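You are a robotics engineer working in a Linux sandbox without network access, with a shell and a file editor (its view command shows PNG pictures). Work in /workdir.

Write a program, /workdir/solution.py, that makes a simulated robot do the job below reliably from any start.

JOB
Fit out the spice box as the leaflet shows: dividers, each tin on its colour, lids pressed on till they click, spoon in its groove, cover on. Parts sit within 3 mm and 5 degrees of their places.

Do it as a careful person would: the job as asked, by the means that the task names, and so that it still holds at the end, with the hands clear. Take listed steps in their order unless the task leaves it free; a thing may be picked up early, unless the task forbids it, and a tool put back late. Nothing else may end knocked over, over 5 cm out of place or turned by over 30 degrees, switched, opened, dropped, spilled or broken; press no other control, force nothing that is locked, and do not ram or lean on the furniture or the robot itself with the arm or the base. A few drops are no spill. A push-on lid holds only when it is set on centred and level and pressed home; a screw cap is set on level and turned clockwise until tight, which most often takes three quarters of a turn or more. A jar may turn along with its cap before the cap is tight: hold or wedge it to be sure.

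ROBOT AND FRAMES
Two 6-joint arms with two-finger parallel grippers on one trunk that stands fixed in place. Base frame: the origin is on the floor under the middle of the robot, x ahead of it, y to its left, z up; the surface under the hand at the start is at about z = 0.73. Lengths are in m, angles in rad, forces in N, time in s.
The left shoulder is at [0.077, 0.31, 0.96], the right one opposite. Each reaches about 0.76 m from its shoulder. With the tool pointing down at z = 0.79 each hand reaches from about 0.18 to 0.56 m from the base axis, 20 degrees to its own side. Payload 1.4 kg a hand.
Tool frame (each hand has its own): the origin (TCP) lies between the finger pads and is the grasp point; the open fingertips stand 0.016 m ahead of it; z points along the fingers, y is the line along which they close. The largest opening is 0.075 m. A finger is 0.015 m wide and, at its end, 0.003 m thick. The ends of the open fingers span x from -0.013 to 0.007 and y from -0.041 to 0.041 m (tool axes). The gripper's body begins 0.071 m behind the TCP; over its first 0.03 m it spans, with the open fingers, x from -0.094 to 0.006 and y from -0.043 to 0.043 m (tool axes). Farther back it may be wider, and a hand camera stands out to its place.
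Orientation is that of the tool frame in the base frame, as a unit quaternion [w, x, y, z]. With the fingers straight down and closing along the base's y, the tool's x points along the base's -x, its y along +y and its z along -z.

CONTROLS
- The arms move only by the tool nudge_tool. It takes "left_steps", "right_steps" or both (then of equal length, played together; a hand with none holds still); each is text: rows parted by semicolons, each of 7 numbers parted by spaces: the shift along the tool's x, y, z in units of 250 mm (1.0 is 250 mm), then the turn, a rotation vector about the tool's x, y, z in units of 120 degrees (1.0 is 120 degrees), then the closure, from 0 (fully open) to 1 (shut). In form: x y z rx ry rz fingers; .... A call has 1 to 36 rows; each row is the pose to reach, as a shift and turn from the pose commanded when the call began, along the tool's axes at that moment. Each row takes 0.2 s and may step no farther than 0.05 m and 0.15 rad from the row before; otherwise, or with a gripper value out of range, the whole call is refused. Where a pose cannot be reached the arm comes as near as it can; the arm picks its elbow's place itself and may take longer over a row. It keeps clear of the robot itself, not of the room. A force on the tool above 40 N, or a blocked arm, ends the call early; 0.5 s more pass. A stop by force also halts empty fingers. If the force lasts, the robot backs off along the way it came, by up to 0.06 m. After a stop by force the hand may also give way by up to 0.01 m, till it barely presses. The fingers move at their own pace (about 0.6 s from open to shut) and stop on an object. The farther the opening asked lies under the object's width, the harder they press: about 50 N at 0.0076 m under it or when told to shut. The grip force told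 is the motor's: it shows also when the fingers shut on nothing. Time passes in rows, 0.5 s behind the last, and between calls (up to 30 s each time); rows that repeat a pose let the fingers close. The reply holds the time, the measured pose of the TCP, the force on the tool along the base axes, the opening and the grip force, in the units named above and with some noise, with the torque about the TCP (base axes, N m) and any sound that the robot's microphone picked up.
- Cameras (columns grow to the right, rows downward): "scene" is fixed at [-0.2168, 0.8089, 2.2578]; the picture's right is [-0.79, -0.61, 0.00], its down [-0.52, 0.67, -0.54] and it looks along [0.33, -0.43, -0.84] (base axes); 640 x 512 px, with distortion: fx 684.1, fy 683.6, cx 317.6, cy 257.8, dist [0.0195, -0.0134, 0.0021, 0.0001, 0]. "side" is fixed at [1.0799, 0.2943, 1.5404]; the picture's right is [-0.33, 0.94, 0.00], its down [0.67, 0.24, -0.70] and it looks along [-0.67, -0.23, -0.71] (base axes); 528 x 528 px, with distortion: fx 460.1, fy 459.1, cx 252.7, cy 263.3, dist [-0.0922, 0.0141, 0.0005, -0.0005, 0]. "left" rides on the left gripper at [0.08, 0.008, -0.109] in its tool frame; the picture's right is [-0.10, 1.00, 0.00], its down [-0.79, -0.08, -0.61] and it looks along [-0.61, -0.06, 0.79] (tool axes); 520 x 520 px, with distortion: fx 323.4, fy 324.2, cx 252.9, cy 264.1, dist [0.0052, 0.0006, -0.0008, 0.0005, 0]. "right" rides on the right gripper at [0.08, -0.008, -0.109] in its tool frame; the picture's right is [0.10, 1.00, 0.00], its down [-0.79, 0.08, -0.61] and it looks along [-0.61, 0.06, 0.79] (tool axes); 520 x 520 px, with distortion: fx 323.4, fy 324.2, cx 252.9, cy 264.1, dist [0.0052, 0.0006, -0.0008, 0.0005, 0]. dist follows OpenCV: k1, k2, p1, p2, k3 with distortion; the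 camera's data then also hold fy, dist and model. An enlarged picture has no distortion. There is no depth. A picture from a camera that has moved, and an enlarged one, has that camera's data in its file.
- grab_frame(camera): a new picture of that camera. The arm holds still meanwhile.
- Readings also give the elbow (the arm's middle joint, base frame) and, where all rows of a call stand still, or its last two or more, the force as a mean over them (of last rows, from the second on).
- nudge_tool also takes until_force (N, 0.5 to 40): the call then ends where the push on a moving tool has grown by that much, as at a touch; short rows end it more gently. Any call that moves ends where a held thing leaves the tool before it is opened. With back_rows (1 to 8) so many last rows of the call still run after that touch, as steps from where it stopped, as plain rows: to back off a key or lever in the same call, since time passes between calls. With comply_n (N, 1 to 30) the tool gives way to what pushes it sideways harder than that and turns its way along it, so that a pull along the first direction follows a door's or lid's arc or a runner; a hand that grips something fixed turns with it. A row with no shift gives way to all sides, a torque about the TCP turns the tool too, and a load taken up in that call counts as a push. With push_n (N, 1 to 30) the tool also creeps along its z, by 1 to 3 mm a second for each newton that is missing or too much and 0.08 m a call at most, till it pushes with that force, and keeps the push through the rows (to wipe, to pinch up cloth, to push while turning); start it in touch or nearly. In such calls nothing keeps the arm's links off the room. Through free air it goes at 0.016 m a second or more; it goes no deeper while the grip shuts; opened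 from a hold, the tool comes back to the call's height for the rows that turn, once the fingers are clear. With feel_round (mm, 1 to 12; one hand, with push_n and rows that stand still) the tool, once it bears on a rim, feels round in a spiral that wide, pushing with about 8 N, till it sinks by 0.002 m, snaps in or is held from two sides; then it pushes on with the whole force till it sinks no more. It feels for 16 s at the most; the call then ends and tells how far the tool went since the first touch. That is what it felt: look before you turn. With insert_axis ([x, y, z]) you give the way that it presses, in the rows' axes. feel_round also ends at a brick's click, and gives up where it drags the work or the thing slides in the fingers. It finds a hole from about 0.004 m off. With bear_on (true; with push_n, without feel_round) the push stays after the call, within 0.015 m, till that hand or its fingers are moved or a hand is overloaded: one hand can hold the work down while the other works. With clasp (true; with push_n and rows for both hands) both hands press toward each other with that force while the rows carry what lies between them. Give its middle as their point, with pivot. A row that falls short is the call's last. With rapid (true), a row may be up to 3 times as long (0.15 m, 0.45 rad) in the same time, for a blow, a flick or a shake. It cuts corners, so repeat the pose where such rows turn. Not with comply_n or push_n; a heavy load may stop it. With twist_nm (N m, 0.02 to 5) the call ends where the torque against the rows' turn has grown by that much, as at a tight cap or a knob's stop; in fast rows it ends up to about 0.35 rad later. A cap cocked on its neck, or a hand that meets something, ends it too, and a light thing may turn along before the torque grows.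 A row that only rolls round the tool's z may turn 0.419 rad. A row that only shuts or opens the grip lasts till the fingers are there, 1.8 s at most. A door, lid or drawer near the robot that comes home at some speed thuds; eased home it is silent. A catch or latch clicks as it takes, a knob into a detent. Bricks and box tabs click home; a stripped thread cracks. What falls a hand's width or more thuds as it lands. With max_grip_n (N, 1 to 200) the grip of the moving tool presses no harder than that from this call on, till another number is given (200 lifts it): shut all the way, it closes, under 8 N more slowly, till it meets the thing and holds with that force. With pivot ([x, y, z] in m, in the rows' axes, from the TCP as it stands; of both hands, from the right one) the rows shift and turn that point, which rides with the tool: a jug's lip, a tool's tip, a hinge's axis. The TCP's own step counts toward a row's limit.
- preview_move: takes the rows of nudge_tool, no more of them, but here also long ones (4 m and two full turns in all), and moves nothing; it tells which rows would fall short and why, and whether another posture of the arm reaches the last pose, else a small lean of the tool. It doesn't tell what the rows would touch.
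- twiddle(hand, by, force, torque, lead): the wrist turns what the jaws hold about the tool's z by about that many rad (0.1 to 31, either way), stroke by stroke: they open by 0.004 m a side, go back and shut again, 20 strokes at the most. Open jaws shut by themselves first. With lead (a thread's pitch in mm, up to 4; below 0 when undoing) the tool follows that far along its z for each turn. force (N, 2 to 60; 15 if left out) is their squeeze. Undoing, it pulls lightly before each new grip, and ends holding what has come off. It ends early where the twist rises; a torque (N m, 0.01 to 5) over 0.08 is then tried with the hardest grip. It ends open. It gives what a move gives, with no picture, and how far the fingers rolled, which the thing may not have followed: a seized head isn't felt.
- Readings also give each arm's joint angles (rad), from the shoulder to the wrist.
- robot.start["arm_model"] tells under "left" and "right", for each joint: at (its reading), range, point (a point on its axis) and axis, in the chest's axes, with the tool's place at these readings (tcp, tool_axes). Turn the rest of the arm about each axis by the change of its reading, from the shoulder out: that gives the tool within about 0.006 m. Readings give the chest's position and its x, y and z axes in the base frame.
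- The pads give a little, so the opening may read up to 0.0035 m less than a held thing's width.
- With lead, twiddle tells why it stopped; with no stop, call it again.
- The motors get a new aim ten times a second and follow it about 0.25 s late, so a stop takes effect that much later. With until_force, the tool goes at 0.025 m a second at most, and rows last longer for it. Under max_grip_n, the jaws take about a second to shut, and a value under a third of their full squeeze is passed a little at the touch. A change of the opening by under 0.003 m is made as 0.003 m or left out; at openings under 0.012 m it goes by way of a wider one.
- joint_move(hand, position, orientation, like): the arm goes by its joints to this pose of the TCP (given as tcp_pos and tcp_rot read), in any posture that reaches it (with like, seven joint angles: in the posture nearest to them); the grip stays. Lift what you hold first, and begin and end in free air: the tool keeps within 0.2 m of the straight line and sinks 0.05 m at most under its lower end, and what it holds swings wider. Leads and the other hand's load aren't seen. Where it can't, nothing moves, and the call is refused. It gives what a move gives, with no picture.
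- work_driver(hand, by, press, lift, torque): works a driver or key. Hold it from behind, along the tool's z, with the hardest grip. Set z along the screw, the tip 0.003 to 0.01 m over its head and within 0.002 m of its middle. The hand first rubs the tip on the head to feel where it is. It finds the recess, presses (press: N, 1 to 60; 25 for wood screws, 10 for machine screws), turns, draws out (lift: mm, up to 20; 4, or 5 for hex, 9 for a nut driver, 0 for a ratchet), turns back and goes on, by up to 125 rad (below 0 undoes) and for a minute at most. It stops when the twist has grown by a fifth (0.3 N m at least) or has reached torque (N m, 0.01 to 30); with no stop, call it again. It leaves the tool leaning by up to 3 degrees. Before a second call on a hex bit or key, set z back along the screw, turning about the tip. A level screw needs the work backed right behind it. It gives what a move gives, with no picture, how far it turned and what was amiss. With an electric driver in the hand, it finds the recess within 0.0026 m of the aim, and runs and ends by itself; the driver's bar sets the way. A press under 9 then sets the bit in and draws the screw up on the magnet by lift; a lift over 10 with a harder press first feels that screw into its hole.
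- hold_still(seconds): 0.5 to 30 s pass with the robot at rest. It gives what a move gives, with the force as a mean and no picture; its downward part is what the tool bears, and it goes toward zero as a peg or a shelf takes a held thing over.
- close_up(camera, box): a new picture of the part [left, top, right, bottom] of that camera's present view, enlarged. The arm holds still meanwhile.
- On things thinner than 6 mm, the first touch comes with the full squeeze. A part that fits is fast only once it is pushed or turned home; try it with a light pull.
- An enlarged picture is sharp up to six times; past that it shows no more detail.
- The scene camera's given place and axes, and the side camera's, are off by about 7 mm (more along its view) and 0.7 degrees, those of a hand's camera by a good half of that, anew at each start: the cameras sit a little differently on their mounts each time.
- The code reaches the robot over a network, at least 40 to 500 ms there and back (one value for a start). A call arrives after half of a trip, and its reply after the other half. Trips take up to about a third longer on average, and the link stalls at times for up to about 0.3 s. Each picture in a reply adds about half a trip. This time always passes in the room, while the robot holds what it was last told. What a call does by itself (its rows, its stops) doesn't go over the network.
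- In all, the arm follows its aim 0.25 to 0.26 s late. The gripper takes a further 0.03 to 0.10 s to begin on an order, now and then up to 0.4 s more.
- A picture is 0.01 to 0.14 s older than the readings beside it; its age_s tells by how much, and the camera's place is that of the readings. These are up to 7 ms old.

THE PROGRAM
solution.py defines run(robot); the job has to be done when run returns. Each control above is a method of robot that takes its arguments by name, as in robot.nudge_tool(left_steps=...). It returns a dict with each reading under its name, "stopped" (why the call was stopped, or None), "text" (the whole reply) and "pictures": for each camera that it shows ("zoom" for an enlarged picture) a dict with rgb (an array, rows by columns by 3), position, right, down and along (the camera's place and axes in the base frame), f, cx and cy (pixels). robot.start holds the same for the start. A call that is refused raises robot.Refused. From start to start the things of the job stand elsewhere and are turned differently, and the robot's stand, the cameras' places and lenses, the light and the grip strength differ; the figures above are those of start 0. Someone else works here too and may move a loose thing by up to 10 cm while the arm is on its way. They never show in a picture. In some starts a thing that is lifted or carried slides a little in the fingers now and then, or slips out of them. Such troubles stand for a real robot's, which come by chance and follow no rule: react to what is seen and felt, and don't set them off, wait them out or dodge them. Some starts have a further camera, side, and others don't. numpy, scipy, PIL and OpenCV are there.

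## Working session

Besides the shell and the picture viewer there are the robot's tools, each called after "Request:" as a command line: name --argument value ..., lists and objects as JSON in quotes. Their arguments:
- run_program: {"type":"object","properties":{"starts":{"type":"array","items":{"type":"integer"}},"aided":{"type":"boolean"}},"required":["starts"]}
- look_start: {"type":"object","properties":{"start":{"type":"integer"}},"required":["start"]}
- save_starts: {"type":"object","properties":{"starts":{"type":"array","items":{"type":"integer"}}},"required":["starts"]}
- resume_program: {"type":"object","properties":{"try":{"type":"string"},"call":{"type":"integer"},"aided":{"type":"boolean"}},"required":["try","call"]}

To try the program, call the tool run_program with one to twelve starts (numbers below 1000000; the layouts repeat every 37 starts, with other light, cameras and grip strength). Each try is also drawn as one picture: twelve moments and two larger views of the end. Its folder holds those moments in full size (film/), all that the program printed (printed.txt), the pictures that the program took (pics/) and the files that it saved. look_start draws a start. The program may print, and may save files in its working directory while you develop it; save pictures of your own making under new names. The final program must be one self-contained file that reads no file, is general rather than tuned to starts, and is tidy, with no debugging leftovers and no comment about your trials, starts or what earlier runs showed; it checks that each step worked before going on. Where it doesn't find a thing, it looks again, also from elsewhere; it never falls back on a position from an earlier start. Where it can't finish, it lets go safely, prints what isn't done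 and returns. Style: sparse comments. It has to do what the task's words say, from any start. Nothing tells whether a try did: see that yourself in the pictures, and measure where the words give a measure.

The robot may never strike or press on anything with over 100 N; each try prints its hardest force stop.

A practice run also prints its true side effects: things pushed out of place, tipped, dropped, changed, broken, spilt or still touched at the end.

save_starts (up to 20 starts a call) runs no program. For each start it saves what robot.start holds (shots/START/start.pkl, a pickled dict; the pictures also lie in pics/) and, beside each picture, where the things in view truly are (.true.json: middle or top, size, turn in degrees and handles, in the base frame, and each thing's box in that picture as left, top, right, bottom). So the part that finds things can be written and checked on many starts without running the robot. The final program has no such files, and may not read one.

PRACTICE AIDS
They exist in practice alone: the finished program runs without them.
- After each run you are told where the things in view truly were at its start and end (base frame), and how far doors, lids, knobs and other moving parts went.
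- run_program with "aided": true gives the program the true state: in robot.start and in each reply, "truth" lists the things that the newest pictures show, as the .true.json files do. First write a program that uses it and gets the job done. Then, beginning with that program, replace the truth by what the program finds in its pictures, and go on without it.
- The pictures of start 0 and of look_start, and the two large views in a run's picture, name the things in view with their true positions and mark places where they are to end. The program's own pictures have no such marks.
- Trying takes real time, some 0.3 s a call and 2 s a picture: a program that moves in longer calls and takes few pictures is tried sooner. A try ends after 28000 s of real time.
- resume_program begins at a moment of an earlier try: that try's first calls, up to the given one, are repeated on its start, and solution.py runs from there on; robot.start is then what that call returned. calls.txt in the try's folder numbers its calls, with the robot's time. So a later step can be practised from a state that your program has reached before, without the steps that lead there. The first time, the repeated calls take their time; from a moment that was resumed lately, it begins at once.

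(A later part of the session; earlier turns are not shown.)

Request:
run_program --starts '[59,61,63,66,67,70,72,73,68]' --aided true

```text
start 59: the program ran to its end; ended at 1515 s after 674 calls; force stops 0; side effects: none; picture: runs/048_start59/film.png
truly, at the start (base frame, m): spice box middle [0.427, 0.14, 0.749], turned -90.0 degrees; long divider middle [0.313, 0.359, 0.749], turned -87.0 degrees; short divider middle [0.279, 0.358, 0.749], turned -87.0 degrees; short divider middle [0.245, 0.356, 0.749], turned -87.0 degrees; cardamom tin middle [0.283, 0.0, 0.751], turned -89.0 degrees; ginger tin middle [0.554, 0.107, 0.751], turned 87.0 degrees; cinnamon tin middle [0.286, -0.317, 0.751], turned -79.0 degrees; cloves tin middle [0.535, -0.212, 0.751], turned 85.0 degrees; pepper tin middle [0.275, -0.128, 0.751], turned 87.0 degrees; fennel tin middle [0.397, -0.058, 0.751], turned -36.0 degrees; steel spice spoon middle [0.263, 0.232, 0.733], turned 169.0 degrees; spice box cover middle [0.473, 0.459, 0.768], turned -96.0 degrees; tin lid middle [0.368, -0.147, 0.742], turned 57.0 degrees; tin lid middle [0.5, -0.125, 0.742], turned -13.0 degrees; tin lid middle [0.45, -0.215, 0.742], turned -79.0 degrees; tin lid middle [0.499, -0.022, 0.742], turned -12.0 degrees
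truly, at the end (base frame, m): spice box middle [0.427, 0.14, 0.749], turned -90.0 degrees; long divider middle [0.445, 0.14, 0.753], turned 90.0 degrees; short divider middle [0.445, 0.11, 0.753], turned -180.0 degrees; short divider middle [0.445, 0.17, 0.753], turned -180.0 degrees; cardamom tin middle [0.475, 0.202, 0.761], turned 3.0 degrees; ginger tin middle [0.476, 0.142, 0.761], turned 74.0 degrees; cloves tin middle [0.416, 0.202, 0.761], turned 131.0 degrees; pepper tin middle [0.415, 0.14, 0.761], turned 149.0 degrees; fennel tin middle [0.416, 0.079, 0.761], turned -35.0 degrees; steel spice spoon middle [0.366, 0.14, 0.763], turned -90.0 degrees; spice box cover middle [0.426, 0.141, 0.798], turned -90.0 degrees; tin lid middle [0.475, 0.08, 0.787], turned -2.0 degrees; tin lid middle [0.476, 0.142, 0.787], turned 137.0 degrees; tin lid middle [0.416, 0.079, 0.787], turned -49.0 degrees; tin lid middle [0.475, 0.202, 0.787], turned 4.0 degrees; tin lid middle [0.416, 0.202, 0.787], turned 98.0 degrees
S@41 d0@90 d1@119 d2@154 t3@199 t4@226 t5@251 t6@277 t7@320 t8@366 l10@398 l9@443 l11@481 l12@530 l13@578 l14@614 s15@647 c16@672 left: []

start 61: the program ran to its end; ended at 1182 s after 642 calls; force stops 0; side effects: none; picture: runs/048_start61/film.png
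truly, at the start (base frame, m): spice box middle [0.46, 0.073, 0.749], turned -84.0 degrees; long divider middle [0.31, 0.327, 0.749], turned -88.0 degrees; short divider middle [0.276, 0.326, 0.749], turned -88.0 degrees; short divider middle [0.242, 0.325, 0.749], turned -88.0 degrees; cardamom tin middle [0.307, -0.057, 0.751], turned 89.0 degrees; ginger tin middle [0.229, -0.006, 0.751], turned 126.0 degrees; cinnamon tin middle [0.29, -0.332, 0.751], turned 70.0 degrees; cloves tin middle [0.659, -0.15, 0.751], turned 30.0 degrees; pepper tin middle [0.266, -0.204, 0.751], turned -47.0 degrees; fennel tin middle [0.409, -0.385, 0.751], turned -170.0 degrees; steel spice spoon middle [0.271, 0.18, 0.733], turned -141.0 degrees; spice box cover middle [0.477, 0.315, 0.768], turned 98.0 degrees; tin lid middle [0.434, -0.182, 0.742], turned 163.0 degrees; tin lid middle [0.378, -0.095, 0.742], turned 154.0 degrees; tin lid middle [0.351, -0.255, 0.742], turned 13.0 degrees; tin lid middle [0.49, -0.092, 0.742], turned 129.0 degrees
truly, at the end (base frame, m): spice box middle [0.46, 0.073, 0.749], turned -84.0 degrees; long divider middle [0.478, 0.075, 0.753], turned 96.0 degrees; short divider middle [0.481, 0.045, 0.753], turned -174.0 degrees; short divider middle [0.475, 0.105, 0.753], turned -174.0 degrees; cardamom tin middle [0.502, 0.137, 0.761], turned 110.0 degrees; ginger tin middle [0.509, 0.078, 0.761], turned 176.0 degrees; cinnamon tin middle [0.514, 0.017, 0.761], turned -173.0 degrees; cloves tin middle [0.442, 0.133, 0.761], turned 63.0 degrees; pepper tin middle [0.447, 0.071, 0.761], turned -71.0 degrees; fennel tin middle [0.452, 0.012, 0.761], turned -103.0 degrees; steel spice spoon middle [0.4, 0.067, 0.763], turned -84.0 degrees;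 spice box cover middle [0.459, 0.074, 0.798], turned -84.0 degrees; tin lid middle [0.514, 0.017, 0.787], turned -176.0 degrees; tin lid middle [0.502, 0.137, 0.787], turned 174.0 degrees; tin lid middle [0.452, 0.012, 0.787], turned 155.0 degrees; tin lid middle [0.509, 0.078, 0.787], turned 150.0 degrees
S@41 d0@80 d1@117 d2@143 t3@177 t4@231 t5@257 t6@284 t7@313 t8@351 l9@392 l10@423 l11@468 l12@499 l13@536 l14@586 s15@615 c16@640 left: []

start 63: the program ran to its end; ended at 1421 s after 705 calls; force stops 0; side effects: none; picture: runs/048_start63/film.png
truly, at the start (base frame, m): spice box middle [0.415, 0.149, 0.749], turned -76.0 degrees; long divider middle [0.295, 0.374, 0.749], turned -87.0 degrees; short divider middle [0.261, 0.372, 0.749], turned -87.0 degrees; short divider middle [0.227, 0.37, 0.749], turned -87.0 degrees; cardamom tin middle [0.43, -0.299, 0.751], turned -168.0 degrees; ginger tin middle [0.229, 0.263, 0.751], turned 83.0 degrees; cinnamon tin middle [0.217, -0.252, 0.751], turned -142.0 degrees; cloves tin middle [0.255, -0.028, 0.751], turned -101.0 degrees; pepper tin middle [0.262, -0.146, 0.751], turned -46.0 degrees; fennel tin middle [0.338, -0.335, 0.751], turned 73.0 degrees; steel spice spoon middle [0.255, 0.111, 0.735], turned 100.0 degrees; spice box cover middle [0.433, 0.422, 0.768], turned -86.0 degrees; tin lid middle [0.348, -0.019, 0.742], turned 19.0 degrees; tin lid middle [0.641, -0.181, 0.742], turned -98.0 degrees; tin lid middle [0.347, -0.151, 0.742], turned 170.0 degrees; tin lid middle [0.569, -0.207, 0.742], turned 82.0 degrees
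truly, at the end (base frame, m): spice box middle [0.415, 0.149, 0.749], turned -76.0 degrees; long divider middle [0.433, 0.153, 0.753], turned 104.0 degrees; short divider middle [0.44, 0.124, 0.753], turned -166.0 degrees; short divider middle [0.425, 0.182, 0.753], turned -166.0 degrees; cardamom tin middle [0.446, 0.221, 0.761], turned -2.0 degrees; ginger tin middle [0.462, 0.162, 0.761], turned 145.0 degrees; cinnamon tin middle [0.476, 0.103, 0.761], turned -83.0 degrees; cloves tin middle [0.388, 0.205, 0.761], turned -72.0 degrees; pepper tin middle [0.403, 0.147, 0.761], turned -85.0 degrees; fennel tin middle [0.418, 0.087, 0.761], turned 148.0 degrees; steel spice spoon middle [0.356, 0.134, 0.763], turned -76.0 degrees; spice box cover middle [0.414, 0.149, 0.798], turned -76.0 degrees; tin lid middle [0.446, 0.221, 0.787], turned 48.0 degrees; tin lid middle [0.388, 0.205, 0.787], turned -24.0 degrees; tin lid middle [0.418, 0.087, 0.787], turned -174.0 degrees; tin lid middle [0.476, 0.103, 0.787], turned 36.0 degrees
S@41 d0@71 d1@104 d2@133 t3@169 t4@214 t5@255 t6@280 t7@334 t8@359 l11@395 l9@433 l10@475 l12@520 l13@570 l14@617 s15@680 c16@703 left: []

start 66: the program ran to its end; ended at 2481 s after 1372 calls; force stops 0; side effects: none; picture: runs/048_start66/film.png
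truly, at the start (base frame, m): spice box middle [0.448, 0.15, 0.749], turned -94.0 degrees; long divider middle [0.319, 0.403, 0.749], turned -94.0 degrees; short divider middle [0.285, 0.405, 0.749], turned -94.0 degrees; short divider middle [0.251, 0.407, 0.749], turned -94.0 degrees; cardamom tin middle [0.456, -0.127, 0.751], turned 35.0 degrees; ginger tin middle [0.257, -0.038, 0.751], turned -76.0 degrees; cinnamon tin middle [0.331, -0.306, 0.751], turned -175.0 degrees; cloves tin middle [0.333, -0.141, 0.751], turned -51.0 degrees; pepper tin middle [0.299, -0.224, 0.751], turned -32.0 degrees; fennel tin middle [0.255, 0.032, 0.751], turned 96.0 degrees; steel spice spoon middle [0.272, 0.241, 0.733], turned -28.0 degrees; spice box cover middle [0.477, 0.432, 0.768], turned -92.0 degrees; tin lid middle [0.363, -0.054, 0.742], turned 91.0 degrees; tin lid middle [0.246, -0.146, 0.742], turned -5.0 degrees; tin lid middle [0.431, -0.252, 0.742], turned -96.0 degrees; tin lid middle [0.471, -0.042, 0.742], turned 79.0 degrees
truly, at the end (base frame, m): spice box middle [0.448, 0.151, 0.749], turned -94.0 degrees; long divider middle [0.466, 0.149, 0.753], turned 86.0 degrees; short divider middle [0.463, 0.12, 0.753], turned 176.0 degrees; short divider middle [0.468, 0.18, 0.753], turned 176.0 degrees; cardamom tin middle [0.499, 0.207, 0.761], turned 26.0 degrees; ginger tin middle [0.496, 0.149, 0.761], turned -36.0 degrees; cinnamon tin middle [0.49, 0.087, 0.761], turned -156.0 degrees; cloves tin middle [0.441, 0.212, 0.761], turned -25.0 degrees; pepper tin middle [0.436, 0.152, 0.761], turned 55.0 degrees; fennel tin middle [0.431, 0.093, 0.761], turned 102.0 degrees; steel spice spoon middle [0.387, 0.156, 0.763], turned -94.0 degrees; spice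 box cover middle [0.447, 0.152, 0.798], turned -94.0 degrees; tin lid middle [0.441, 0.212, 0.787], turned 85.0 degrees; tin lid middle [0.431, 0.093, 0.787], turned -54.0 degrees; tin lid middle [0.499, 0.207, 0.787], turned 102.0 degrees; tin lid middle [0.496, 0.149, 0.787], turned -13.0 degrees
S@41 d0@75 d1@101 d2@127 t3@192 t4@274 t5@305 t6@335 t7@379 t8@428 l9@485 l10@530 l11@567 l9@590 t5@618 l12@657 l13@690 l14@762 s15@800 l12@826 STOPPED the cover could not be put in its place
left: ['cover']

start 67: the program ran to its end; ended at 1519 s after 749 calls; force stops 0; side effects: none; picture: runs/048_start67/film.png
truly, at the start (base frame, m): spice box middle [0.477, 0.14, 0.749], turned -90.0 degrees; long divider middle [0.391, 0.381, 0.749], turned -81.0 degrees; short divider middle [0.357, 0.375, 0.749], turned -81.0 degrees; short divider middle [0.324, 0.37, 0.749], turned -81.0 degrees; cardamom tin middle [0.441, -0.122, 0.751], turned -88.0 degrees; ginger tin middle [0.268, 0.001, 0.751], turned 52.0 degrees; cinnamon tin middle [0.373, -0.219, 0.751], turned 156.0 degrees; cloves tin middle [0.59, -0.311, 0.751], turned -89.0 degrees; pepper tin middle [0.443, -0.299, 0.751], turned -164.0 degrees; fennel tin middle [0.396, -0.017, 0.751], turned -178.0 degrees; steel spice spoon middle [0.31, 0.229, 0.733], turned 148.0 degrees; spice box cover middle [0.53, 0.386, 0.768], turned -91.0 degrees; tin lid middle [0.325, -0.097, 0.742], turned 40.0 degrees; tin lid middle [0.689, -0.185, 0.742], turned 13.0 degrees; tin lid middle [0.489, -0.189, 0.742], turned -88.0 degrees; tin lid middle [0.569, -0.202, 0.742], turned 30.0 degrees
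truly, at the end (base frame, m): spice box middle [0.477, 0.14, 0.749], turned -90.0 degrees; long divider middle [0.495, 0.14, 0.753], turned -90.0 degrees; short divider middle [0.495, 0.109, 0.753], turned 180.0 degrees; short divider middle [0.495, 0.17, 0.753], turned 180.0 degrees; cardamom tin middle [0.525, 0.199, 0.761], turned -86.0 degrees; ginger tin middle [0.525, 0.14, 0.761], turned 87.0 degrees; cinnamon tin middle [0.526, 0.08, 0.761], turned -174.0 degrees; cloves tin middle [0.464, 0.2, 0.761], turned -29.0 degrees; pepper tin middle [0.465, 0.14, 0.761], turned -76.0 degrees; fennel tin middle [0.466, 0.081, 0.761], turned 178.0 degrees; steel spice spoon middle [0.417, 0.141, 0.763], turned -90.0 degrees; spice box cover middle [0.476, 0.141, 0.798], turned 90.0 degrees; tin lid middle [0.464, 0.2, 0.787], turned 85.0 degrees; tin lid middle [0.525, 0.14, 0.787], turned -171.0 degrees; tin lid middle [0.466, 0.081, 0.787], turned -57.0 degrees; tin lid middle [0.465, 0.14, 0.787], turned 42.0 degrees
S@41 d0@71 d1@101 d2@130 t3@166 t4@199 t5@225 t6@273 t7@318 t8@355 l9@430 l10@489 l11@541 l12@579 l13@625 l14@692 s15@724 c16@747 left: []

start 70: the program ran to its end; ended at 1231 s after 652 calls; force stops 0; side effects: none; picture: runs/048_start70/film.png
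truly, at the start (base frame, m): spice box middle [0.409, 0.168, 0.749], turned 89.0 degrees; long divider middle [0.326, 0.378, 0.749], turned -91.0 degrees; short divider middle [0.292, 0.379, 0.749], turned -91.0 degrees; short divider middle [0.258, 0.379, 0.749], turned -91.0 degrees; cardamom tin middle [0.36, -0.098, 0.751], turned -146.0 degrees; ginger tin middle [0.317, -0.011, 0.751], turned 0.0 degrees; cinnamon tin middle [0.29, -0.212, 0.751], turned -168.0 degrees; cloves tin middle [0.254, -0.1, 0.751], turned 131.0 degrees; pepper tin middle [0.301, -0.31, 0.751], turned -100.0 degrees; fennel tin middle [0.422, -0.013, 0.751], turned 180.0 degrees; steel spice spoon middle [0.242, 0.203, 0.733], turned -76.0 degrees; spice box cover middle [0.481, 0.416, 0.768], turned 88.0 degrees; tin lid middle [0.378, -0.252, 0.742], turned 105.0 degrees; tin lid middle [0.514, -0.123, 0.742], turned -31.0 degrees; tin lid middle [0.483, -0.327, 0.742], turned -8.0 degrees; tin lid middle [0.502, 0.017, 0.742], turned -102.0 degrees
truly, at the end (base frame, m): spice box middle [0.409, 0.168, 0.749], turned 89.0 degrees; long divider middle [0.391, 0.168, 0.753], turned 89.0 degrees; short divider middle [0.392, 0.198, 0.753], turned 179.0 degrees; short divider middle [0.39, 0.139, 0.753], turned 179.0 degrees; ginger tin middle [0.361, 0.17, 0.761], turned 25.0 degrees; cinnamon tin middle [0.363, 0.229, 0.761], turned -137.0 degrees; cloves tin middle [0.42, 0.107, 0.761], turned 162.0 degrees; pepper tin middle [0.421, 0.169, 0.761], turned -170.0 degrees; fennel tin middle [0.423, 0.227, 0.761], turned -92.0 degrees; steel spice spoon middle [0.47, 0.167, 0.763], turned 89.0 degrees; spice box cover middle [0.41, 0.167, 0.798], turned 89.0 degrees; tin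 lid middle [0.359, 0.11, 0.787], turned 29.0 degrees; tin lid middle [0.423, 0.227, 0.787], turned 26.0 degrees; tin lid middle [0.42, 0.107, 0.787], turned 36.0 degrees; tin lid middle [0.363, 0.229, 0.787], turned 32.0 degrees; tin lid middle [0.421, 0.169, 0.787], turned 167.0 degrees
S@41 d0@77 d1@106 d2@137 t3@186 t4@214 t5@241 t6@275 t7@329 t8@354 t6@371 l9@416 l10@453 l11@484 l12@518 l13@552 l14@596 s15@627 c16@650 left: []

start 72: the program ran to its end; ended at 1230 s after 633 calls; force stops 0; side effects: none; picture: runs/048_start72/film.png
truly, at the start (base frame, m): spice box middle [0.468, 0.082, 0.749], turned -80.0 degrees; long divider middle [0.34, 0.372, 0.749], turned -83.0 degrees; short divider middle [0.306, 0.368, 0.749], turned -83.0 degrees; short divider middle [0.272, 0.364, 0.749], turned -83.0 degrees; cardamom tin middle [0.449, -0.169, 0.751], turned 148.0 degrees; ginger tin middle [0.312, 0.225, 0.751], turned -116.0 degrees; cinnamon tin middle [0.292, -0.036, 0.751], turned -111.0 degrees; cloves tin middle [0.35, -0.295, 0.751], turned 107.0 degrees; pepper tin middle [0.358, -0.167, 0.751], turned 17.0 degrees; fennel tin middle [0.369, -0.075, 0.751], turned -82.0 degrees; steel spice spoon middle [0.266, 0.088, 0.738], turned -151.0 degrees; spice box cover middle [0.477, 0.383, 0.768], turned -90.0 degrees; tin lid middle [0.447, -0.083, 0.742], turned 96.0 degrees; tin lid middle [0.469, -0.251, 0.742], turned -169.0 degrees; tin lid middle [0.227, -0.346, 0.742], turned 53.0 degrees; tin lid middle [0.657, -0.235, 0.742], turned 121.0 degrees
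truly, at the end (base frame, m): spice box middle [0.467, 0.082, 0.749], turned -80.0 degrees; long divider middle [0.486, 0.085, 0.753], turned 100.0 degrees; short divider middle [0.491, 0.056, 0.753], turned -170.0 degrees; short divider middle [0.48, 0.115, 0.753], turned -170.0 degrees; cardamom tin middle [0.505, 0.151, 0.761], turned -82.0 degrees; ginger tin middle [0.515, 0.091, 0.761], turned -121.0 degrees; cinnamon tin middle [0.526, 0.033, 0.761], turned -131.0 degrees; cloves tin middle [0.445, 0.141, 0.761], turned 162.0 degrees; pepper tin middle [0.457, 0.079, 0.761], turned 30.0 degrees; fennel tin middle [0.467, 0.022, 0.761], turned -76.0 degrees; steel spice spoon middle [0.408, 0.072, 0.763], turned -80.0 degrees; spice box cover middle [0.466, 0.083, 0.798], turned 100.0 degrees; tin lid middle [0.505, 0.151, 0.787], turned 121.0 degrees; tin lid middle [0.457, 0.079, 0.787], turned -144.0 degrees; tin lid middle [0.467, 0.022, 0.787], turned -102.0 degrees; tin lid middle [0.515, 0.091, 0.787], turned 72.0 degrees
S@41 d0@68 d1@105 d2@137 t3@171 t4@197 t5@233 t6@258 t7@284 t8@325 l9@370 l10@401 l11@443 l12@490 l13@524 l14@573 s15@607 c16@631 left: []

start 73: the program ran to its end; ended at 1413 s after 755 calls; force stops 0; side effects: none; picture: runs/048_start73/film.png
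truly, at the start (base frame, m): spice box middle [0.516, 0.166, 0.749], turned -4.0 degrees; long divider middle [0.387, 0.418, 0.749], turned -67.0 degrees; short divider middle [0.356, 0.404, 0.749], turned -67.0 degrees; short divider middle [0.325, 0.39, 0.749], turned -67.0 degrees; cardamom tin middle [0.333, 0.037, 0.751], turned 170.0 degrees; ginger tin middle [0.509, -0.164, 0.751], turned 177.0 degrees; cinnamon tin middle [0.384, -0.178, 0.751], turned 129.0 degrees; cloves tin middle [0.582, -0.134, 0.751], turned -75.0 degrees; pepper tin middle [0.469, -0.327, 0.751], turned -147.0 degrees; fennel tin middle [0.327, -0.089, 0.751], turned 5.0 degrees; steel spice spoon middle [0.383, 0.225, 0.733], turned -88.0 degrees; spice box cover middle [0.543, 0.439, 0.768], turned -90.0 degrees; tin lid middle [0.508, 0.016, 0.742], turned -125.0 degrees; tin lid middle [0.299, -0.172, 0.742], turned 34.0 degrees; tin lid middle [0.414, -0.086, 0.742], turned 28.0 degrees; tin lid middle [0.683, -0.228, 0.742], turned -96.0 degrees
truly, at the end (base frame, m): spice box middle [0.487, 0.177, 0.749], turned 1.0 degrees; long divider middle [0.487, 0.196, 0.753], turned 1.0 degrees; short divider middle [0.516, 0.196, 0.753], turned 91.0 degrees; short divider middle [0.456, 0.195, 0.753], turned -89.0 degrees; ginger tin middle [0.484, 0.225, 0.761], turned 164.0 degrees; cinnamon tin middle [0.545, 0.226, 0.761], turned 175.0 degrees; cloves tin middle [0.428, 0.165, 0.761], turned -43.0 degrees; pepper tin middle [0.487, 0.166, 0.761], turned -170.0 degrees; fennel tin middle [0.548, 0.167, 0.761], turned 41.0 degrees; steel spice spoon middle [0.489, 0.117, 0.763], turned 2.0 degrees; spice box cover middle [0.486, 0.176, 0.798], turned -179.0 degrees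; tin lid middle [0.427, 0.224, 0.787], turned -109.0 degrees; tin lid middle [0.487, 0.166, 0.787], turned -172.0 degrees; tin lid middle [0.484, 0.225, 0.787], turned 62.0 degrees; tin lid middle [0.545, 0.226, 0.787], turned 85.0 degrees; tin lid middle [0.428, 0.165, 0.787], turned -137.0 degrees
S@41 d0@88 d1@120 d2@155 t3@195 t4@233 t5@260 t6@290 t7@328 t8@365 l11@400 l9@475 l10@514 l12@561 l13@621 l14@669 s15@730 c16@753 left: []

start 68: the program ran to its end; ended at 1951 s after 906 calls; force stops 0; side effects: none; picture: runs/048_start68/film.png
truly, at the start (base frame, m): spice box middle [0.419, 0.202, 0.749], turned -177.0 degrees; long divider middle [0.274, 0.39, 0.749], turned -80.0 degrees; short divider middle [0.24, 0.385, 0.749], turned -80.0 degrees; short divider middle [0.207, 0.379, 0.749], turned -80.0 degrees; cardamom tin middle [0.424, -0.318, 0.751], turned 91.0 degrees; ginger tin middle [0.295, 0.041, 0.751], turned 112.0 degrees; cinnamon tin middle [0.367, -0.251, 0.751], turned -98.0 degrees; cloves tin middle [0.624, -0.221, 0.751], turned 178.0 degrees; pepper tin middle [0.274, -0.041, 0.751], turned -50.0 degrees; fennel tin middle [0.211, -0.144, 0.751], turned 164.0 degrees; steel spice spoon middle [0.266, 0.167, 0.733], turned -85.0 degrees; spice box cover middle [0.425, 0.443, 0.768], turned 84.0 degrees; tin lid middle [0.52, -0.221, 0.742], turned -69.0 degrees; tin lid middle [0.403, -0.016, 0.742], turned -132.0 degrees; tin lid middle [0.29, -0.136, 0.742], turned -120.0 degrees; tin lid middle [0.484, 0.018, 0.742], turned -101.0 degrees
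truly, at the end (base frame, m): spice box middle [0.419, 0.203, 0.749], turned -177.0 degrees; long divider middle [0.421, 0.185, 0.753], turned -177.0 degrees; short divider middle [0.391, 0.184, 0.753], turned 93.0 degrees; short divider middle [0.45, 0.186, 0.753], turned -87.0 degrees; cardamom tin middle [0.482, 0.158, 0.761], turned 139.0 degrees; ginger tin middle [0.422, 0.155, 0.761], turned 98.0 degrees; cinnamon tin middle [0.361, 0.152, 0.761], turned -66.0 degrees; cloves tin middle [0.479, 0.217, 0.761], turned -52.0 degrees; pepper tin middle [0.418, 0.214, 0.761], turned -47.0 degrees; fennel tin middle [0.363, 0.211, 0.761], turned 119.0 degrees; steel spice spoon middle [0.417, 0.263, 0.763], turned -178.0 degrees; spice box cover middle [0.426, 0.199, 0.805], turned 2.0 degrees; tin lid middle [0.422, 0.155, 0.787], turned -37.0 degrees; tin lid middle [0.418, 0.214, 0.787], turned -160.0 degrees; tin lid middle [0.363, 0.211, 0.787], turned -89.0 degrees; tin lid middle [0.482, 0.158, 0.787], turned -36.0 degrees
S@41 d0@71 d1@100 d2@141 t3@168 t4@195 t5@235 t6@277 t7@305 t8@363 l9@399 l10@446 l11@484 l12@521 l13@558 l14@607 s15@638 STOPPED the cover could not be put in its place
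left: ['cover']
```

```bash
cd /workdir && awk '/^cover/{f=1} f' runs/048_start66/notes.txt | cut -c1-175 | head -70; echo ======; awk '/^cover/{f=1} f' runs/048_start68/notes.txt | cut -c1-175 | head -120
```

```text
cover left final cost 0.11 lean 5 bend 1.05 1.16 t 1400.8 call 826
 seen 0.98/380 -0.4 -0.3 -1.1 0.1 -0.1 -0.3 z -0.1 c 828
 seen 0.98/333 -0.3 -0.7 0.1 -0.1 -0.0 0.1 z 0.0 c 830
 down 0.7 [-0.4, -0.1, 2.1]
 trim 2 -0.1 -0.3 1.5 -0.1
 grip 0.0228 55.5
  obs -3.2 -0.1 59.8 -0.4 -0.5 -0.8 | 0.77/210 -2.2 0.9 -2.1 -0.2 -0.1 -0.4 | F -0.3 c 837
  box  0.60/357 0.2 -0.1 -0.0 0.0 -0.1 -0.0 0.56/232 0.7 -0.2 0.4 -0.0 0.0 0.0
  obs 2.5 6.2 39.3 -3.1 3.1 -0.2 | 0.83/308 -0.9 1.2 -1.2 0.1 -0.1 0.2 | F -1.5 c 839
  obs 1.2 -0.1 23.9 -3.8 3.6 0.1 | 0.80/356 -1.2 -0.8 -0.4 -0.2 0.1 0.2 | F -2.9 c 841
  obs 3.4 3.8 13.3 -3.3 3.6 -0.0 | 0.75/353 0.0 0.5 1.0 0.3 0.1 -0.1 | F -3.0 c 843
  obs 0.0 1.0 7.7 -2.2 3.0 0.1 | 0.83/373 2.7 0.1 -0.8 0.1 -0.1 -0.2 | F -4.9 c 845
  obs -4.9 1.1 0.8 1.0 0.3 -0.0 | 0.85/382 -1.4 -0.2 -0.5 0.1 0.1 -0.0 | F -3.9 c 847
  obs -4.7 1.1 -2.6 -0.0 -0.1 -0.1 | 0.85/427 0.2 -0.0 -3.4 -1.1 -0.3 -0.1 | F -2.5 c 850
cover left final cost 0.10 lean 5 bend 1.15 1.14 t 1444.0 call 850
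 seen 0.93/341 5.2 -2.2 2.8 -0.1 0.1 0.0 z 30.2 c 852
 seen 0.89/293 -1.2 0.6 -0.2 0.1 0.1 0.2 z 30.0 c 854
 down 1.2 [-0.4, -0.1, 3.0]
 trim 0 -0.4 0.8 -1.2 0.3
 grip 0.0228 55.8
  obs -1.7 5.6 57.6 0.7 -0.1 0.3 | 0.80/231 -2.9 1.8 -2.0 0.1 -0.1 -0.2 | F -1.2 c 860
  box  0.59/355 0.0 0.2 -0.0 -0.0 -0.0 -0.0 0.49/208 0.6 -0.3 0.4 -0.0 0.0 0.0
  obs 4.6 7.3 40.3 -3.0 2.9 -0.4 | 0.82/301 -0.9 0.8 -0.7 -0.0 -0.0 0.1 | F -0.8 c 862
  obs 1.4 -0.4 22.5 -3.7 3.4 0.0 | 0.79/359 0.2 -0.4 -0.8 -0.1 -0.1 -0.0 | F -3.1 c 864
  obs 4.1 3.8 14.6 -3.2 3.3 -0.2 | 0.75/350 0.1 -0.0 1.1 0.1 0.1 -0.1 | F -2.7 c 866
  obs -3.0 0.9 7.1 -2.1 2.9 0.1 | 0.81/368 1.6 0.6 -1.1 0.3 -0.1 -0.2 | F -4.0 c 868
  obs -5.0 0.3 3.5 0.8 0.0 0.0 | 0.84/386 -0.9 -0.5 0.3 0.0 0.0 -0.1 | F -5.0 c 870
  obs -4.8 1.1 -2.7 -0.1 -0.1 0.0 | 0.88/439 0.1 0.7 -6.2 -0.9 -0.1 0.0 | F -3.2 c 873
cover left final cost 0.10 lean 5 bend 1.15 1.14 t 1488.9 call 873
 seen 0.93/351 2.6 -1.1 2.9 -0.0 0.1 0.3 z 30.2 c 875
 seen 0.88/291 1.6 -0.6 -0.2 0.0 0.1 -0.2 z 30.0 c 877
 down 1.4 [-0.1, 0.1, 3.0]
 trim 0 -0.6 -1.1 -1.4 0.1
 grip 0.0228 56.3
  obs -2.5 3.6 58.0 0.1 0.3 0.2 | 0.83/237 -3.1 1.7 -1.9 -0.2 0.3 -0.3 | F -4.1 c 883
  box  0.58/347 -0.3 -0.2 -0.2 -0.0 -0.0 0.0 0.51/214 0.7 -0.0 0.3 -0.0 0.0 0.0
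  obs 4.5 6.8 40.8 -2.7 2.6 -0.4 | 0.84/304 -0.5 0.9 0.1 0.1 -0.3 0.1 | F -3.6 c 885
  obs 3.5 2.9 24.2 -3.2 3.2 -0.1 | 0.81/360 -0.3 -0.2 -0.7 -0.2 0.1 -0.1 | F -3.4 c 887
  obs 3.2 1.5 8.4 -2.2 2.9 -0.2 | 0.84/374 0.3 0.5 -0.3 1.1 -0.3 -0.1 | F -2.6 c 889
  obs -0.7 1.0 6.1 -1.8 2.8 0.0 | 0.83/372 2.3 1.0 -0.2 0.4 -0.1 -0.2 | F -4.8 c 891
  obs -4.7 1.1 0.6 1.8 -0.2 -0.0 | 0.84/383 -0.4 0.0 0.5 0.3 -0.0 -0.1 | F -3.9 c 893
  obs -4.5 1.2 -2.6 -0.0 -0.1 -0.0 | 0.84/418 0.1 -0.0 -3.2 -1.8 0.1 -0.0 | F -3.3 c 896
cover left final cost 0.10 lean 5 bend 1.15 1.14 t 1532.5 call 896
 seen 0.94/346 2.0 -1.7 2.6 -0.1 0.2 0.4 z 30.0 c 898
 seen 0.88/288 1.9 -0.3 0.3 0.0 0.0 -0.2 z 30.3 c 900
 down 0.4 [-0.5, 0.5, 2.6]
 trim 2 0.5 -0.4 1.4 0.0
 grip 0.0229 56.4
  obs -0.9 3.8 54.8 0.4 -0.9 0.5 | 0.80/242 -2.1 1.6 -6.0 0.0 -0.8 -0.0 | F -1.6 c 908
  box  0.60/363 0.1 0.1 0.0 -0.0 -0.0 -0.0 0.53/218 0.7 -0.3 0.4 -0.0 0.0 0.0
  obs 5.7 8.4 38.8 -2.9 2.5 -0.4 | 0.82/303 -0.5 1.5 -0.6 0.1 -0.1 0.0 | F -0.7 c 910
  obs 0.9 -3.3 23.6 -3.9 3.4 0.1 | 0.81/359 -0.8 -1.3 -1.0 -0.3 0.1 0.1 | F -2.9 c 912
  obs 4.0 4.8 13.1 -3.1 3.2 -0.1 | 0.77/366 0.1 0.5 0.9 0.2 -0.0 0.0 | F -1.9 c 914
  obs -2.3 1.0 8.2 -2.2 2.9 0.2 | 0.83/378 1.8 0.7 -0.6 0.5 -0.1 -0.3 | F -3.3 c 916
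  obs -4.8 0.3 3.8 0.8 -0.1 0.0 | 0.83/379 -0.7 -0.5 0.2 0.1 -0.0 0.0 | F -2.9 c 918
  obs -4.7 1.1 -2.5 -0.1 -0.0 0.0 | 0.88/444 0.1 0.8 -6.4 -0.8 0.1 0.0 | F -2.8 c 921
cover left final cost 0.10 lean 5 bend 1.15 1.14 t 1578.2 call 921
 seen 0.94/350 2.6 -1.3 3.0 0.0 0.1 0.3 z 30.5 c 923
 seen 0.89/290 1.6 0.0 -0.3 0.0 0.0 -0.1 z 30.2 c 925
 down -0.1 [-0.1, -0.6, 1.9]
 trim 2 -0.3 0.3 0.5 -0.1
 grip 0.0228 56.3
  obs -1.5 5.5 53.3 0.5 -0.3 0.2 | 0.81/245 -2.7 2.0 -6.2 0.1 -0.1 -0.5 | F -3.8 c 933
  box  0.59/352 -0.1 0.0 0.0 -0.0 0.0 -0.0 0.51/208 0.7 -0.1 0.1 -0.0 0.0 0.0
  obs 3.5 7.8 40.4 -2.8 2.9 -0.3 | 0.83/299 -0.4 1.7 -0.3 0.2 -0.1 0.1 | F -2.4 c 935
  obs 2.4 0.5 24.5 -3.5 3.4 -0.0 | 0.81/360 -0.4 -1.0 -0.7 -0.1 0.2 0.0 | F -2.2 c 937
  obs 3.0 2.3 10.1 -3.2 3.2 -0.1 | 0.81/381 -0.1 0.0 0.1 0.1 -0.2 -0.0 | F -1.9 c 939
  obs -1.0 0.9 7.2 -1.3 2.7 0.0 | 0.83/374 1.8 1.5 -0.3 1.1 -0.3 -0.1 | F -3.9 c 941
  obs -4.8 1.0 0.0 1.7 -0.0 0.0 | 0.85/390 -0.7 0.4 -0.3 0.6 0.0 -0.2 | F -2.3 c 943
  obs -4.7 0.9 -2.7 -0.0 -0.1 -0.0 | 0.86/431 0.1 -0.1 -2.7 -1.8 -0.0 -0.0 | F -2.1 c 946
======
cover left final cost 0.03 lean 0 bend 1.13 1.22 t 1291.2 call 638
 seen 0.84/321 -2.5 0.4 -0.8 -0.2 0.1 0.2 z 0.3 c 640
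 seen 0.84/268 0.6 0.5 0.1 0.0 -0.0 -0.1 z 0.4 c 642
 down 0.7 [0.5, 0.0, 1.7]
 trim 2 -0.3 0.6 0.2 0.4
 grip 0.0229 50.9
  obs -2.4 -3.2 58.6 -0.0 -0.1 0.8 | 0.80/317 -1.4 -6.4 -1.7 -0.6 -0.3 0.3 | F -0.8 c 649
  box  0.59/358 -0.1 0.1 -0.1 0.2 0.1 -0.1 0.45/215 0.0 0.4 0.1 -0.0 0.0 0.0
  obs 3.6 3.5 36.9 -3.0 3.0 -0.2 | 0.83/371 0.4 -1.4 -1.3 -0.0 -0.2 0.0 | F -3.5 c 651
  obs 2.8 4.2 30.3 -2.9 3.5 0.1 | 0.82/366 0.1 0.1 0.7 0.2 0.1 -0.1 | F -1.6 c 653
  obs 3.1 4.6 8.2 -3.0 3.4 0.1 | 0.80/353 0.6 1.1 0.3 0.1 -0.0 -0.0 | F -2.7 c 655
  obs -2.4 -3.0 8.1 -2.7 2.8 0.2 | 0.82/363 0.5 0.9 -0.1 -0.0 -0.1 -0.2 | F -2.5 c 657
  obs -2.4 -5.9 0.9 0.2 -0.6 0.3 | 0.75/361 0.2 -0.8 -0.0 -0.0 -0.0 0.1 | F -2.2 c 659
  obs -2.4 -5.7 -2.8 -0.1 -0.2 0.3 | 0.78/413 0.1 0.2 -3.7 -0.3 0.3 -0.0 | F -2.9 c 662
cover left final cost 0.02 lean 0 bend 1.20 1.20 t 1339.1 call 662
 seen 0.70/244 -0.4 4.8 2.1 -0.0 -0.2 0.2 z 29.3 c 664
 seen 0.87/248 0.3 0.4 0.5 -0.2 0.0 -0.1 z 29.8 c 666
 down -0.4 [-0.5, 0.6, 1.8]
 trim 6 0.2 0.2 0.7 0.0
 grip 0.0229 51.0
  obs 3.9 5.0 59.1 0.4 -0.4 0.8 | 0.80/293 1.7 6.0 -1.3 0.7 -0.1 0.2 | F -0.6 c 678
  box  0.66/399 -0.1 -0.1 -0.3 0.0 -0.1 0.0 0.50/241 -0.0 0.7 0.3 -0.0 -0.0 -0.0
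  obs -4.1 -2.4 37.6 3.1 -2.8 -0.3 | 0.82/377 -0.6 1.5 -1.7 -0.1 0.2 -0.0 | F -2.9 c 680
  obs -2.5 -4.6 30.8 3.2 -3.4 -0.2 | 0.82/373 0.2 -0.1 0.7 -0.1 -0.1 -0.0 | F -2.2 c 682
  obs -2.4 -4.5 8.5 3.2 -3.4 -0.1 | 0.83/370 -0.3 -0.2 0.1 -0.1 0.1 -0.0 | F -0.2 c 684
  obs 2.3 2.9 7.1 3.0 -2.9 0.2 | 0.84/377 -1.2 -1.4 -0.0 -0.0 0.1 -0.2 | F -3.2 c 686
  obs 2.5 5.8 0.5 0.1 0.6 0.2 | 0.77/377 0.2 0.4 0.0 0.1 0.0 -0.1 | F -1.9 c 688
  obs 2.5 5.7 -2.5 0.1 0.1 0.3 | 0.80/417 -0.0 -0.2 -3.0 0.1 -0.4 0.0 | F -3.2 c 691
cover left final cost 0.02 lean 0 bend 1.20 1.20 t 1394.7 call 691
 seen 0.54/190 2.6 -4.0 0.9 0.0 -0.1 0.0 z 28.5 c 693
 seen 0.97/268 -3.4 -1.7 1.6 0.1 -0.1 -0.2 z 30.0 c 695
 down -1.1 [-1.6, 0.2, 2.2]
 trim 2 0.5 0.8 1.0 0.1
 grip 0.0229 51.0
  obs 5.9 4.8 58.4 -0.0 -0.2 0.4 | 0.79/291 2.9 6.3 -2.1 0.3 0.3 0.1 | F -3.3 c 703
  box  0.65/401 -0.1 -0.1 0.0 -0.0 0.0 0.0 0.45/221 -0.2 0.6 0.1 -0.0 0.0 0.0
  obs -4.4 -1.9 37.4 3.3 -3.0 -0.1 | 0.82/376 -1.3 1.2 -1.3 -0.1 0.2 -0.1 | F -3.5 c 705
  obs -0.4 -5.6 30.0 3.1 -3.7 -0.0 | 0.82/370 0.9 -0.2 0.8 -0.1 -0.3 0.1 | F -3.3 c 707
  obs -3.9 -4.3 8.1 3.1 -3.4 -0.1 | 0.83/372 -0.6 -1.3 -0.3 -0.1 0.1 -0.2 | F -1.6 c 709
  obs 2.8 4.6 8.8 3.2 -3.0 0.1 | 0.83/374 -1.0 -0.7 0.0 0.0 0.2 -0.1 | F -2.1 c 711
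  obs 3.1 5.2 -0.3 -0.1 0.3 0.2 | 0.77/375 0.4 0.3 -0.1 -0.0 -0.0 -0.0 | F -3.7 c 713
  obs 3.0 5.2 -2.8 0.1 0.2 0.2 | 0.78/413 -0.1 0.1 -2.5 0.2 -0.1 -0.0 | F -2.1 c 716
cover left final cost 0.02 lean 0 bend 1.20 1.20 t 1443.4 call 716
 seen 0.53/187 1.4 -3.7 0.9 0.1 -0.1 0.1 z 28.1 c 718
 seen 0.65/186 -0.3 -1.2 0.3 0.0 0.1 -0.1 z 28.4 c 720
 down 0.1 [-2.1, 0.6, 2.2]
 trim 0 -0.9 -0.8 -0.1 -0.1
 grip 0.023 51.4
  obs 2.3 5.2 59.7 0.8 -0.5 0.5 | 0.78/278 0.1 6.9 0.0 0.9 -0.1 0.1 | F -2.7 c 726
  box  0.65/403 -0.6 0.4 -0.1 0.0 0.0 -0.0 0.52/254 -0.2 0.7 -0.0 -0.0 -0.0 -0.0
  obs -4.7 -1.9 37.5 3.3 -2.9 -0.2 | 0.82/374 -1.1 1.4 -1.2 0.0 0.2 -0.2 | F -3.4 c 728
  obs -0.6 -5.0 30.3 3.0 -3.8 0.1 | 0.80/361 0.2 -0.5 0.8 -0.1 -0.1 0.1 | F -0.5 c 730
  obs -3.6 -4.0 8.2 3.1 -3.5 0.1 | 0.82/365 -0.8 -1.0 -0.3 -0.1 0.0 -0.2 | F -0.7 c 732
  obs 2.4 4.3 8.3 3.0 -2.9 0.2 | 0.83/369 -0.7 0.1 0.2 -0.1 0.2 -0.0 | F -3.1 c 734
  obs 2.5 5.7 1.4 0.2 0.3 0.2 | 0.76/364 0.4 -0.2 0.3 0.1 -0.1 -0.0 | F -1.4 c 736
  obs 2.4 5.6 -2.6 0.1 0.2 0.2 | 0.79/413 -0.1 -0.2 -4.0 -0.1 -0.2 -0.0 | F -1.6 c 739
cover left final cost 0.02 lean 0 bend 1.20 1.20 t 1489.9 call 739
 seen 0.54/189 2.6 -3.7 1.2 0.0 -0.0 0.2 z 28.6 c 741
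 seen 0.96/267 -3.1 -1.4 1.4 0.0 -0.1 -0.1 z 30.0 c 743
 down -0.6 [-0.8, -0.4, 1.5]
 trim 3 0.4 -0.6 -1.4 -0.1
 grip 0.0229 51.4
  obs 5.3 4.2 56.2 0.5 -0.5 0.4 | 0.79/294 2.4 5.8 -2.6 0.5 -0.1 -0.1 | F -2.3 c 752
  box  0.66/406 -0.2 -0.1 0.0 -0.0 0.0 -0.0 0.43/203 -0.0 0.4 0.1 -0.0 0.0 0.0
  obs -4.6 -1.6 37.5 3.4 -2.7 -0.1 | 0.83/384 -1.3 2.0 -1.2 -0.0 0.3 0.1 | F -5.1 c 754
  obs -1.0 -6.1 30.1 3.0 -3.7 -0.2 | 0.82/378 0.3 -0.4 0.7 -0.2 -0.1 -0.1 | F -3.4 c 756
  obs -3.9 -4.5 8.3 3.2 -3.4 -0.2 | 0.84/382 -1.2 -1.6 0.1 0.1 0.1 -0.2 | F -1.9 c 758
  obs 2.3 4.8 7.8 3.1 -2.8 0.2 | 0.85/386 -1.0 -0.1 0.2 -0.1 0.3 -0.1 | F -1.5 c 760
  obs 2.3 5.8 0.6 0.3 1.0 0.3 | 0.76/379 -0.3 0.3 0.1 0.1 0.6 0.1 | F -1.7 c 762
  obs 2.2 5.4 -2.5 0.1 0.2 0.3 | 0.80/426 -0.1 -0.4 -3.0 -0.2 -0.7 0.0 | F -2.6 c 765
cover left final cost 0.02 lean 0 bend 1.20 1.20 t 1540.3 call 765
 seen 0.71/249 1.3 -3.9 2.5 0.0 0.2 0.1 z 30.0 c 767
 seen 0.98/275 -1.8 -1.6 -0.1 0.1 -0.3 -0.3 z 30.0 c 769
 down 1.1 [0.0, 0.6, 2.1]
 trim 2 -0.1 -0.0 0.8 -0.1
 grip 0.0229 50.9
  obs 3.4 5.1 57.6 0.5 -0.3 0.4 | 0.80/295 1.9 6.1 -2.3 0.6 0.1 -0.0 | F -1.0 c 777
  box  0.67/405 -0.0 -0.1 -0.0 -0.0 -0.0 0.0 0.48/229 0.0 0.4 0.1 -0.0 0.0 0.0
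  obs -3.7 -2.3 37.2 3.3 -2.8 -0.1 | 0.82/379 -0.6 0.8 -1.4 -0.1 0.3 -0.1 | F -4.3 c 779
  obs -2.3 -4.3 30.1 3.0 -3.5 0.1 | 0.82/376 0.3 0.4 0.5 -0.1 -0.1 0.1 | F -2.6 c 781
  obs -3.0 -3.9 8.6 3.1 -3.5 0.1 | 0.84/376 -0.5 -0.5 0.2 -0.0 0.0 -0.1 | F -0.9 c 783
  obs 2.3 3.2 8.4 3.0 -2.8 0.2 | 0.84/378 -0.8 -1.6 0.2 -0.1 0.1 -0.2 | F -1.5 c 785
  obs 2.3 5.7 -0.3 0.1 0.4 0.2 | 0.79/383 -0.1 0.6 -0.2 0.0 0.1 -0.0 | F -2.1 c 787
  obs 2.2 5.5 -2.5 0.1 0.2 0.3 | 0.79/415 -0.1 -0.2 -2.1 0.0 -0.2 0.0 | F -2.6 c 790
cover left final cost 0.02 lean 0 bend 1.20 1.20 t 1589.6 call 790
 seen 0.50/177 2.4 -3.9 1.9 0.2 0.3 0.6 z 29.4 c 792
 seen 0.87/244 -2.6 -1.5 0.5 -0.0 -0.1 -0.6 z 29.9 c 794
 down -0.7 [-0.1, 1.2, 1.8]
 trim 3 0.1 -0.3 -0.9 -0.0
 grip 0.0229 50.3
  obs 3.1 5.8 57.7 0.4 -0.5 0.2 | 0.81/293 2.0 6.2 -1.9 0.4 0.0 -0.2 | F -1.0 c 803
  box  0.65/388 0.6 -0.1 0.1 0.0 -0.0 0.0 0.45/216 0.0 0.5 0.1 -0.0 0.0 0.0
  obs -4.4 -1.7 37.4 3.1 -2.8 -0.2 | 0.84/386 -0.7 1.5 -1.3 -0.2 0.2 0.2 | F -3.7 c 805
  obs -1.3 -6.1 30.8 3.0 -3.7 -0.2 | 0.82/376 0.4 -0.2 0.7 -0.1 -0.1 -0.1 | F -2.3 c 807
  obs -4.1 -4.4 7.6 3.1 -3.4 -0.1 | 0.84/380 -0.8 -1.4 -0.1 -0.2 0.0 -0.1 | F -2.7 c 809
  obs 2.4 4.7 7.0 3.1 -2.7 0.2 | 0.84/381 -0.5 -0.1 0.1 0.0 0.3 -0.2 | F -2.9 c 811
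  obs 2.5 5.9 0.3 0.2 0.6 0.2 | 0.76/374 -0.1 -0.1 0.1 -0.0 0.1 -0.0 | F -2.6 c 813
  obs 2.5 5.7 -2.6 0.1 0.1 0.2 | 0.79/417 0.0 -0.2 -3.0 -0.1 -0.5 0.0 | F -1.7 c 816
cover left final cost 0.02 lean 0 bend 1.20 1.20 t 1639.4 call 816
 seen 0.54/192 3.9 -3.4 -0.2 0.0 -0.0 0.1 z 27.2 c 818
 seen 0.60/170 -1.1 -1.3 0.2 0.0 0.0 -0.1 z 27.4 c 820
 down 0.0 [-0.1, -0.1, 2.3]
 trim 1 1.1 -0.6 0.8 -0.1
 grip 0.023 50.6
SHORT t: 1656.1
TROUBLE the left hand has lost its hold c 824
  sync left True [0.1 0.1 1.1 0.8 0.1 0. ]
  sync right True [0.7 0.5 0.7 0.2 0.2 1.5]
   guess 0.71 0.00 gap -45 [434.6 189.4 -10. ] tilt 22 0.22/75 0.28/99
   guess 0.67 0.00 gap -45 [509.  161.6  16.8] tilt 26 0.19/60 0.23/67
   guess 0.66 0.00 gap -54 [518.3 179.   17.3] tilt 49 0.42/105 0.26/35
   guess 0.64 0.00 gap -47 [415.2 236.4   6. ] tilt 25 0.15/59 0.25/114
   guess 0.63 0.00 gap -58 [538.3 122.5 -25.8] tilt 15 0.16/41 0.21/55
   guess 0.62 0.00 gap -34 [508.2 133.1  -1.2] tilt 15 0.17/59 0.28/91
 find cover 0 2 0.00 0.00 False c 832
   guess 0.68 0.00 gap -12 [444.6 234.6  61.4] tilt 44 0.23/81 0.31/37
   guess 0.65 0.13 gap -17 [452.6 237.7  53.7] tilt 31 0.21/74 0.23/42
   guess 0.64 0.00 gap -32 [409.7 240.7  43.2] tilt 40 0.21/61 0.29/67
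   guess 0.62 0.13 gap 7 [439.6 261.3  50.1] tilt 21 0.14/52 0.34/68
   guess 0.62 0.12 gap -15 [440.1 272.7  33.4] tilt 12 0.17/67 0.24/65
```

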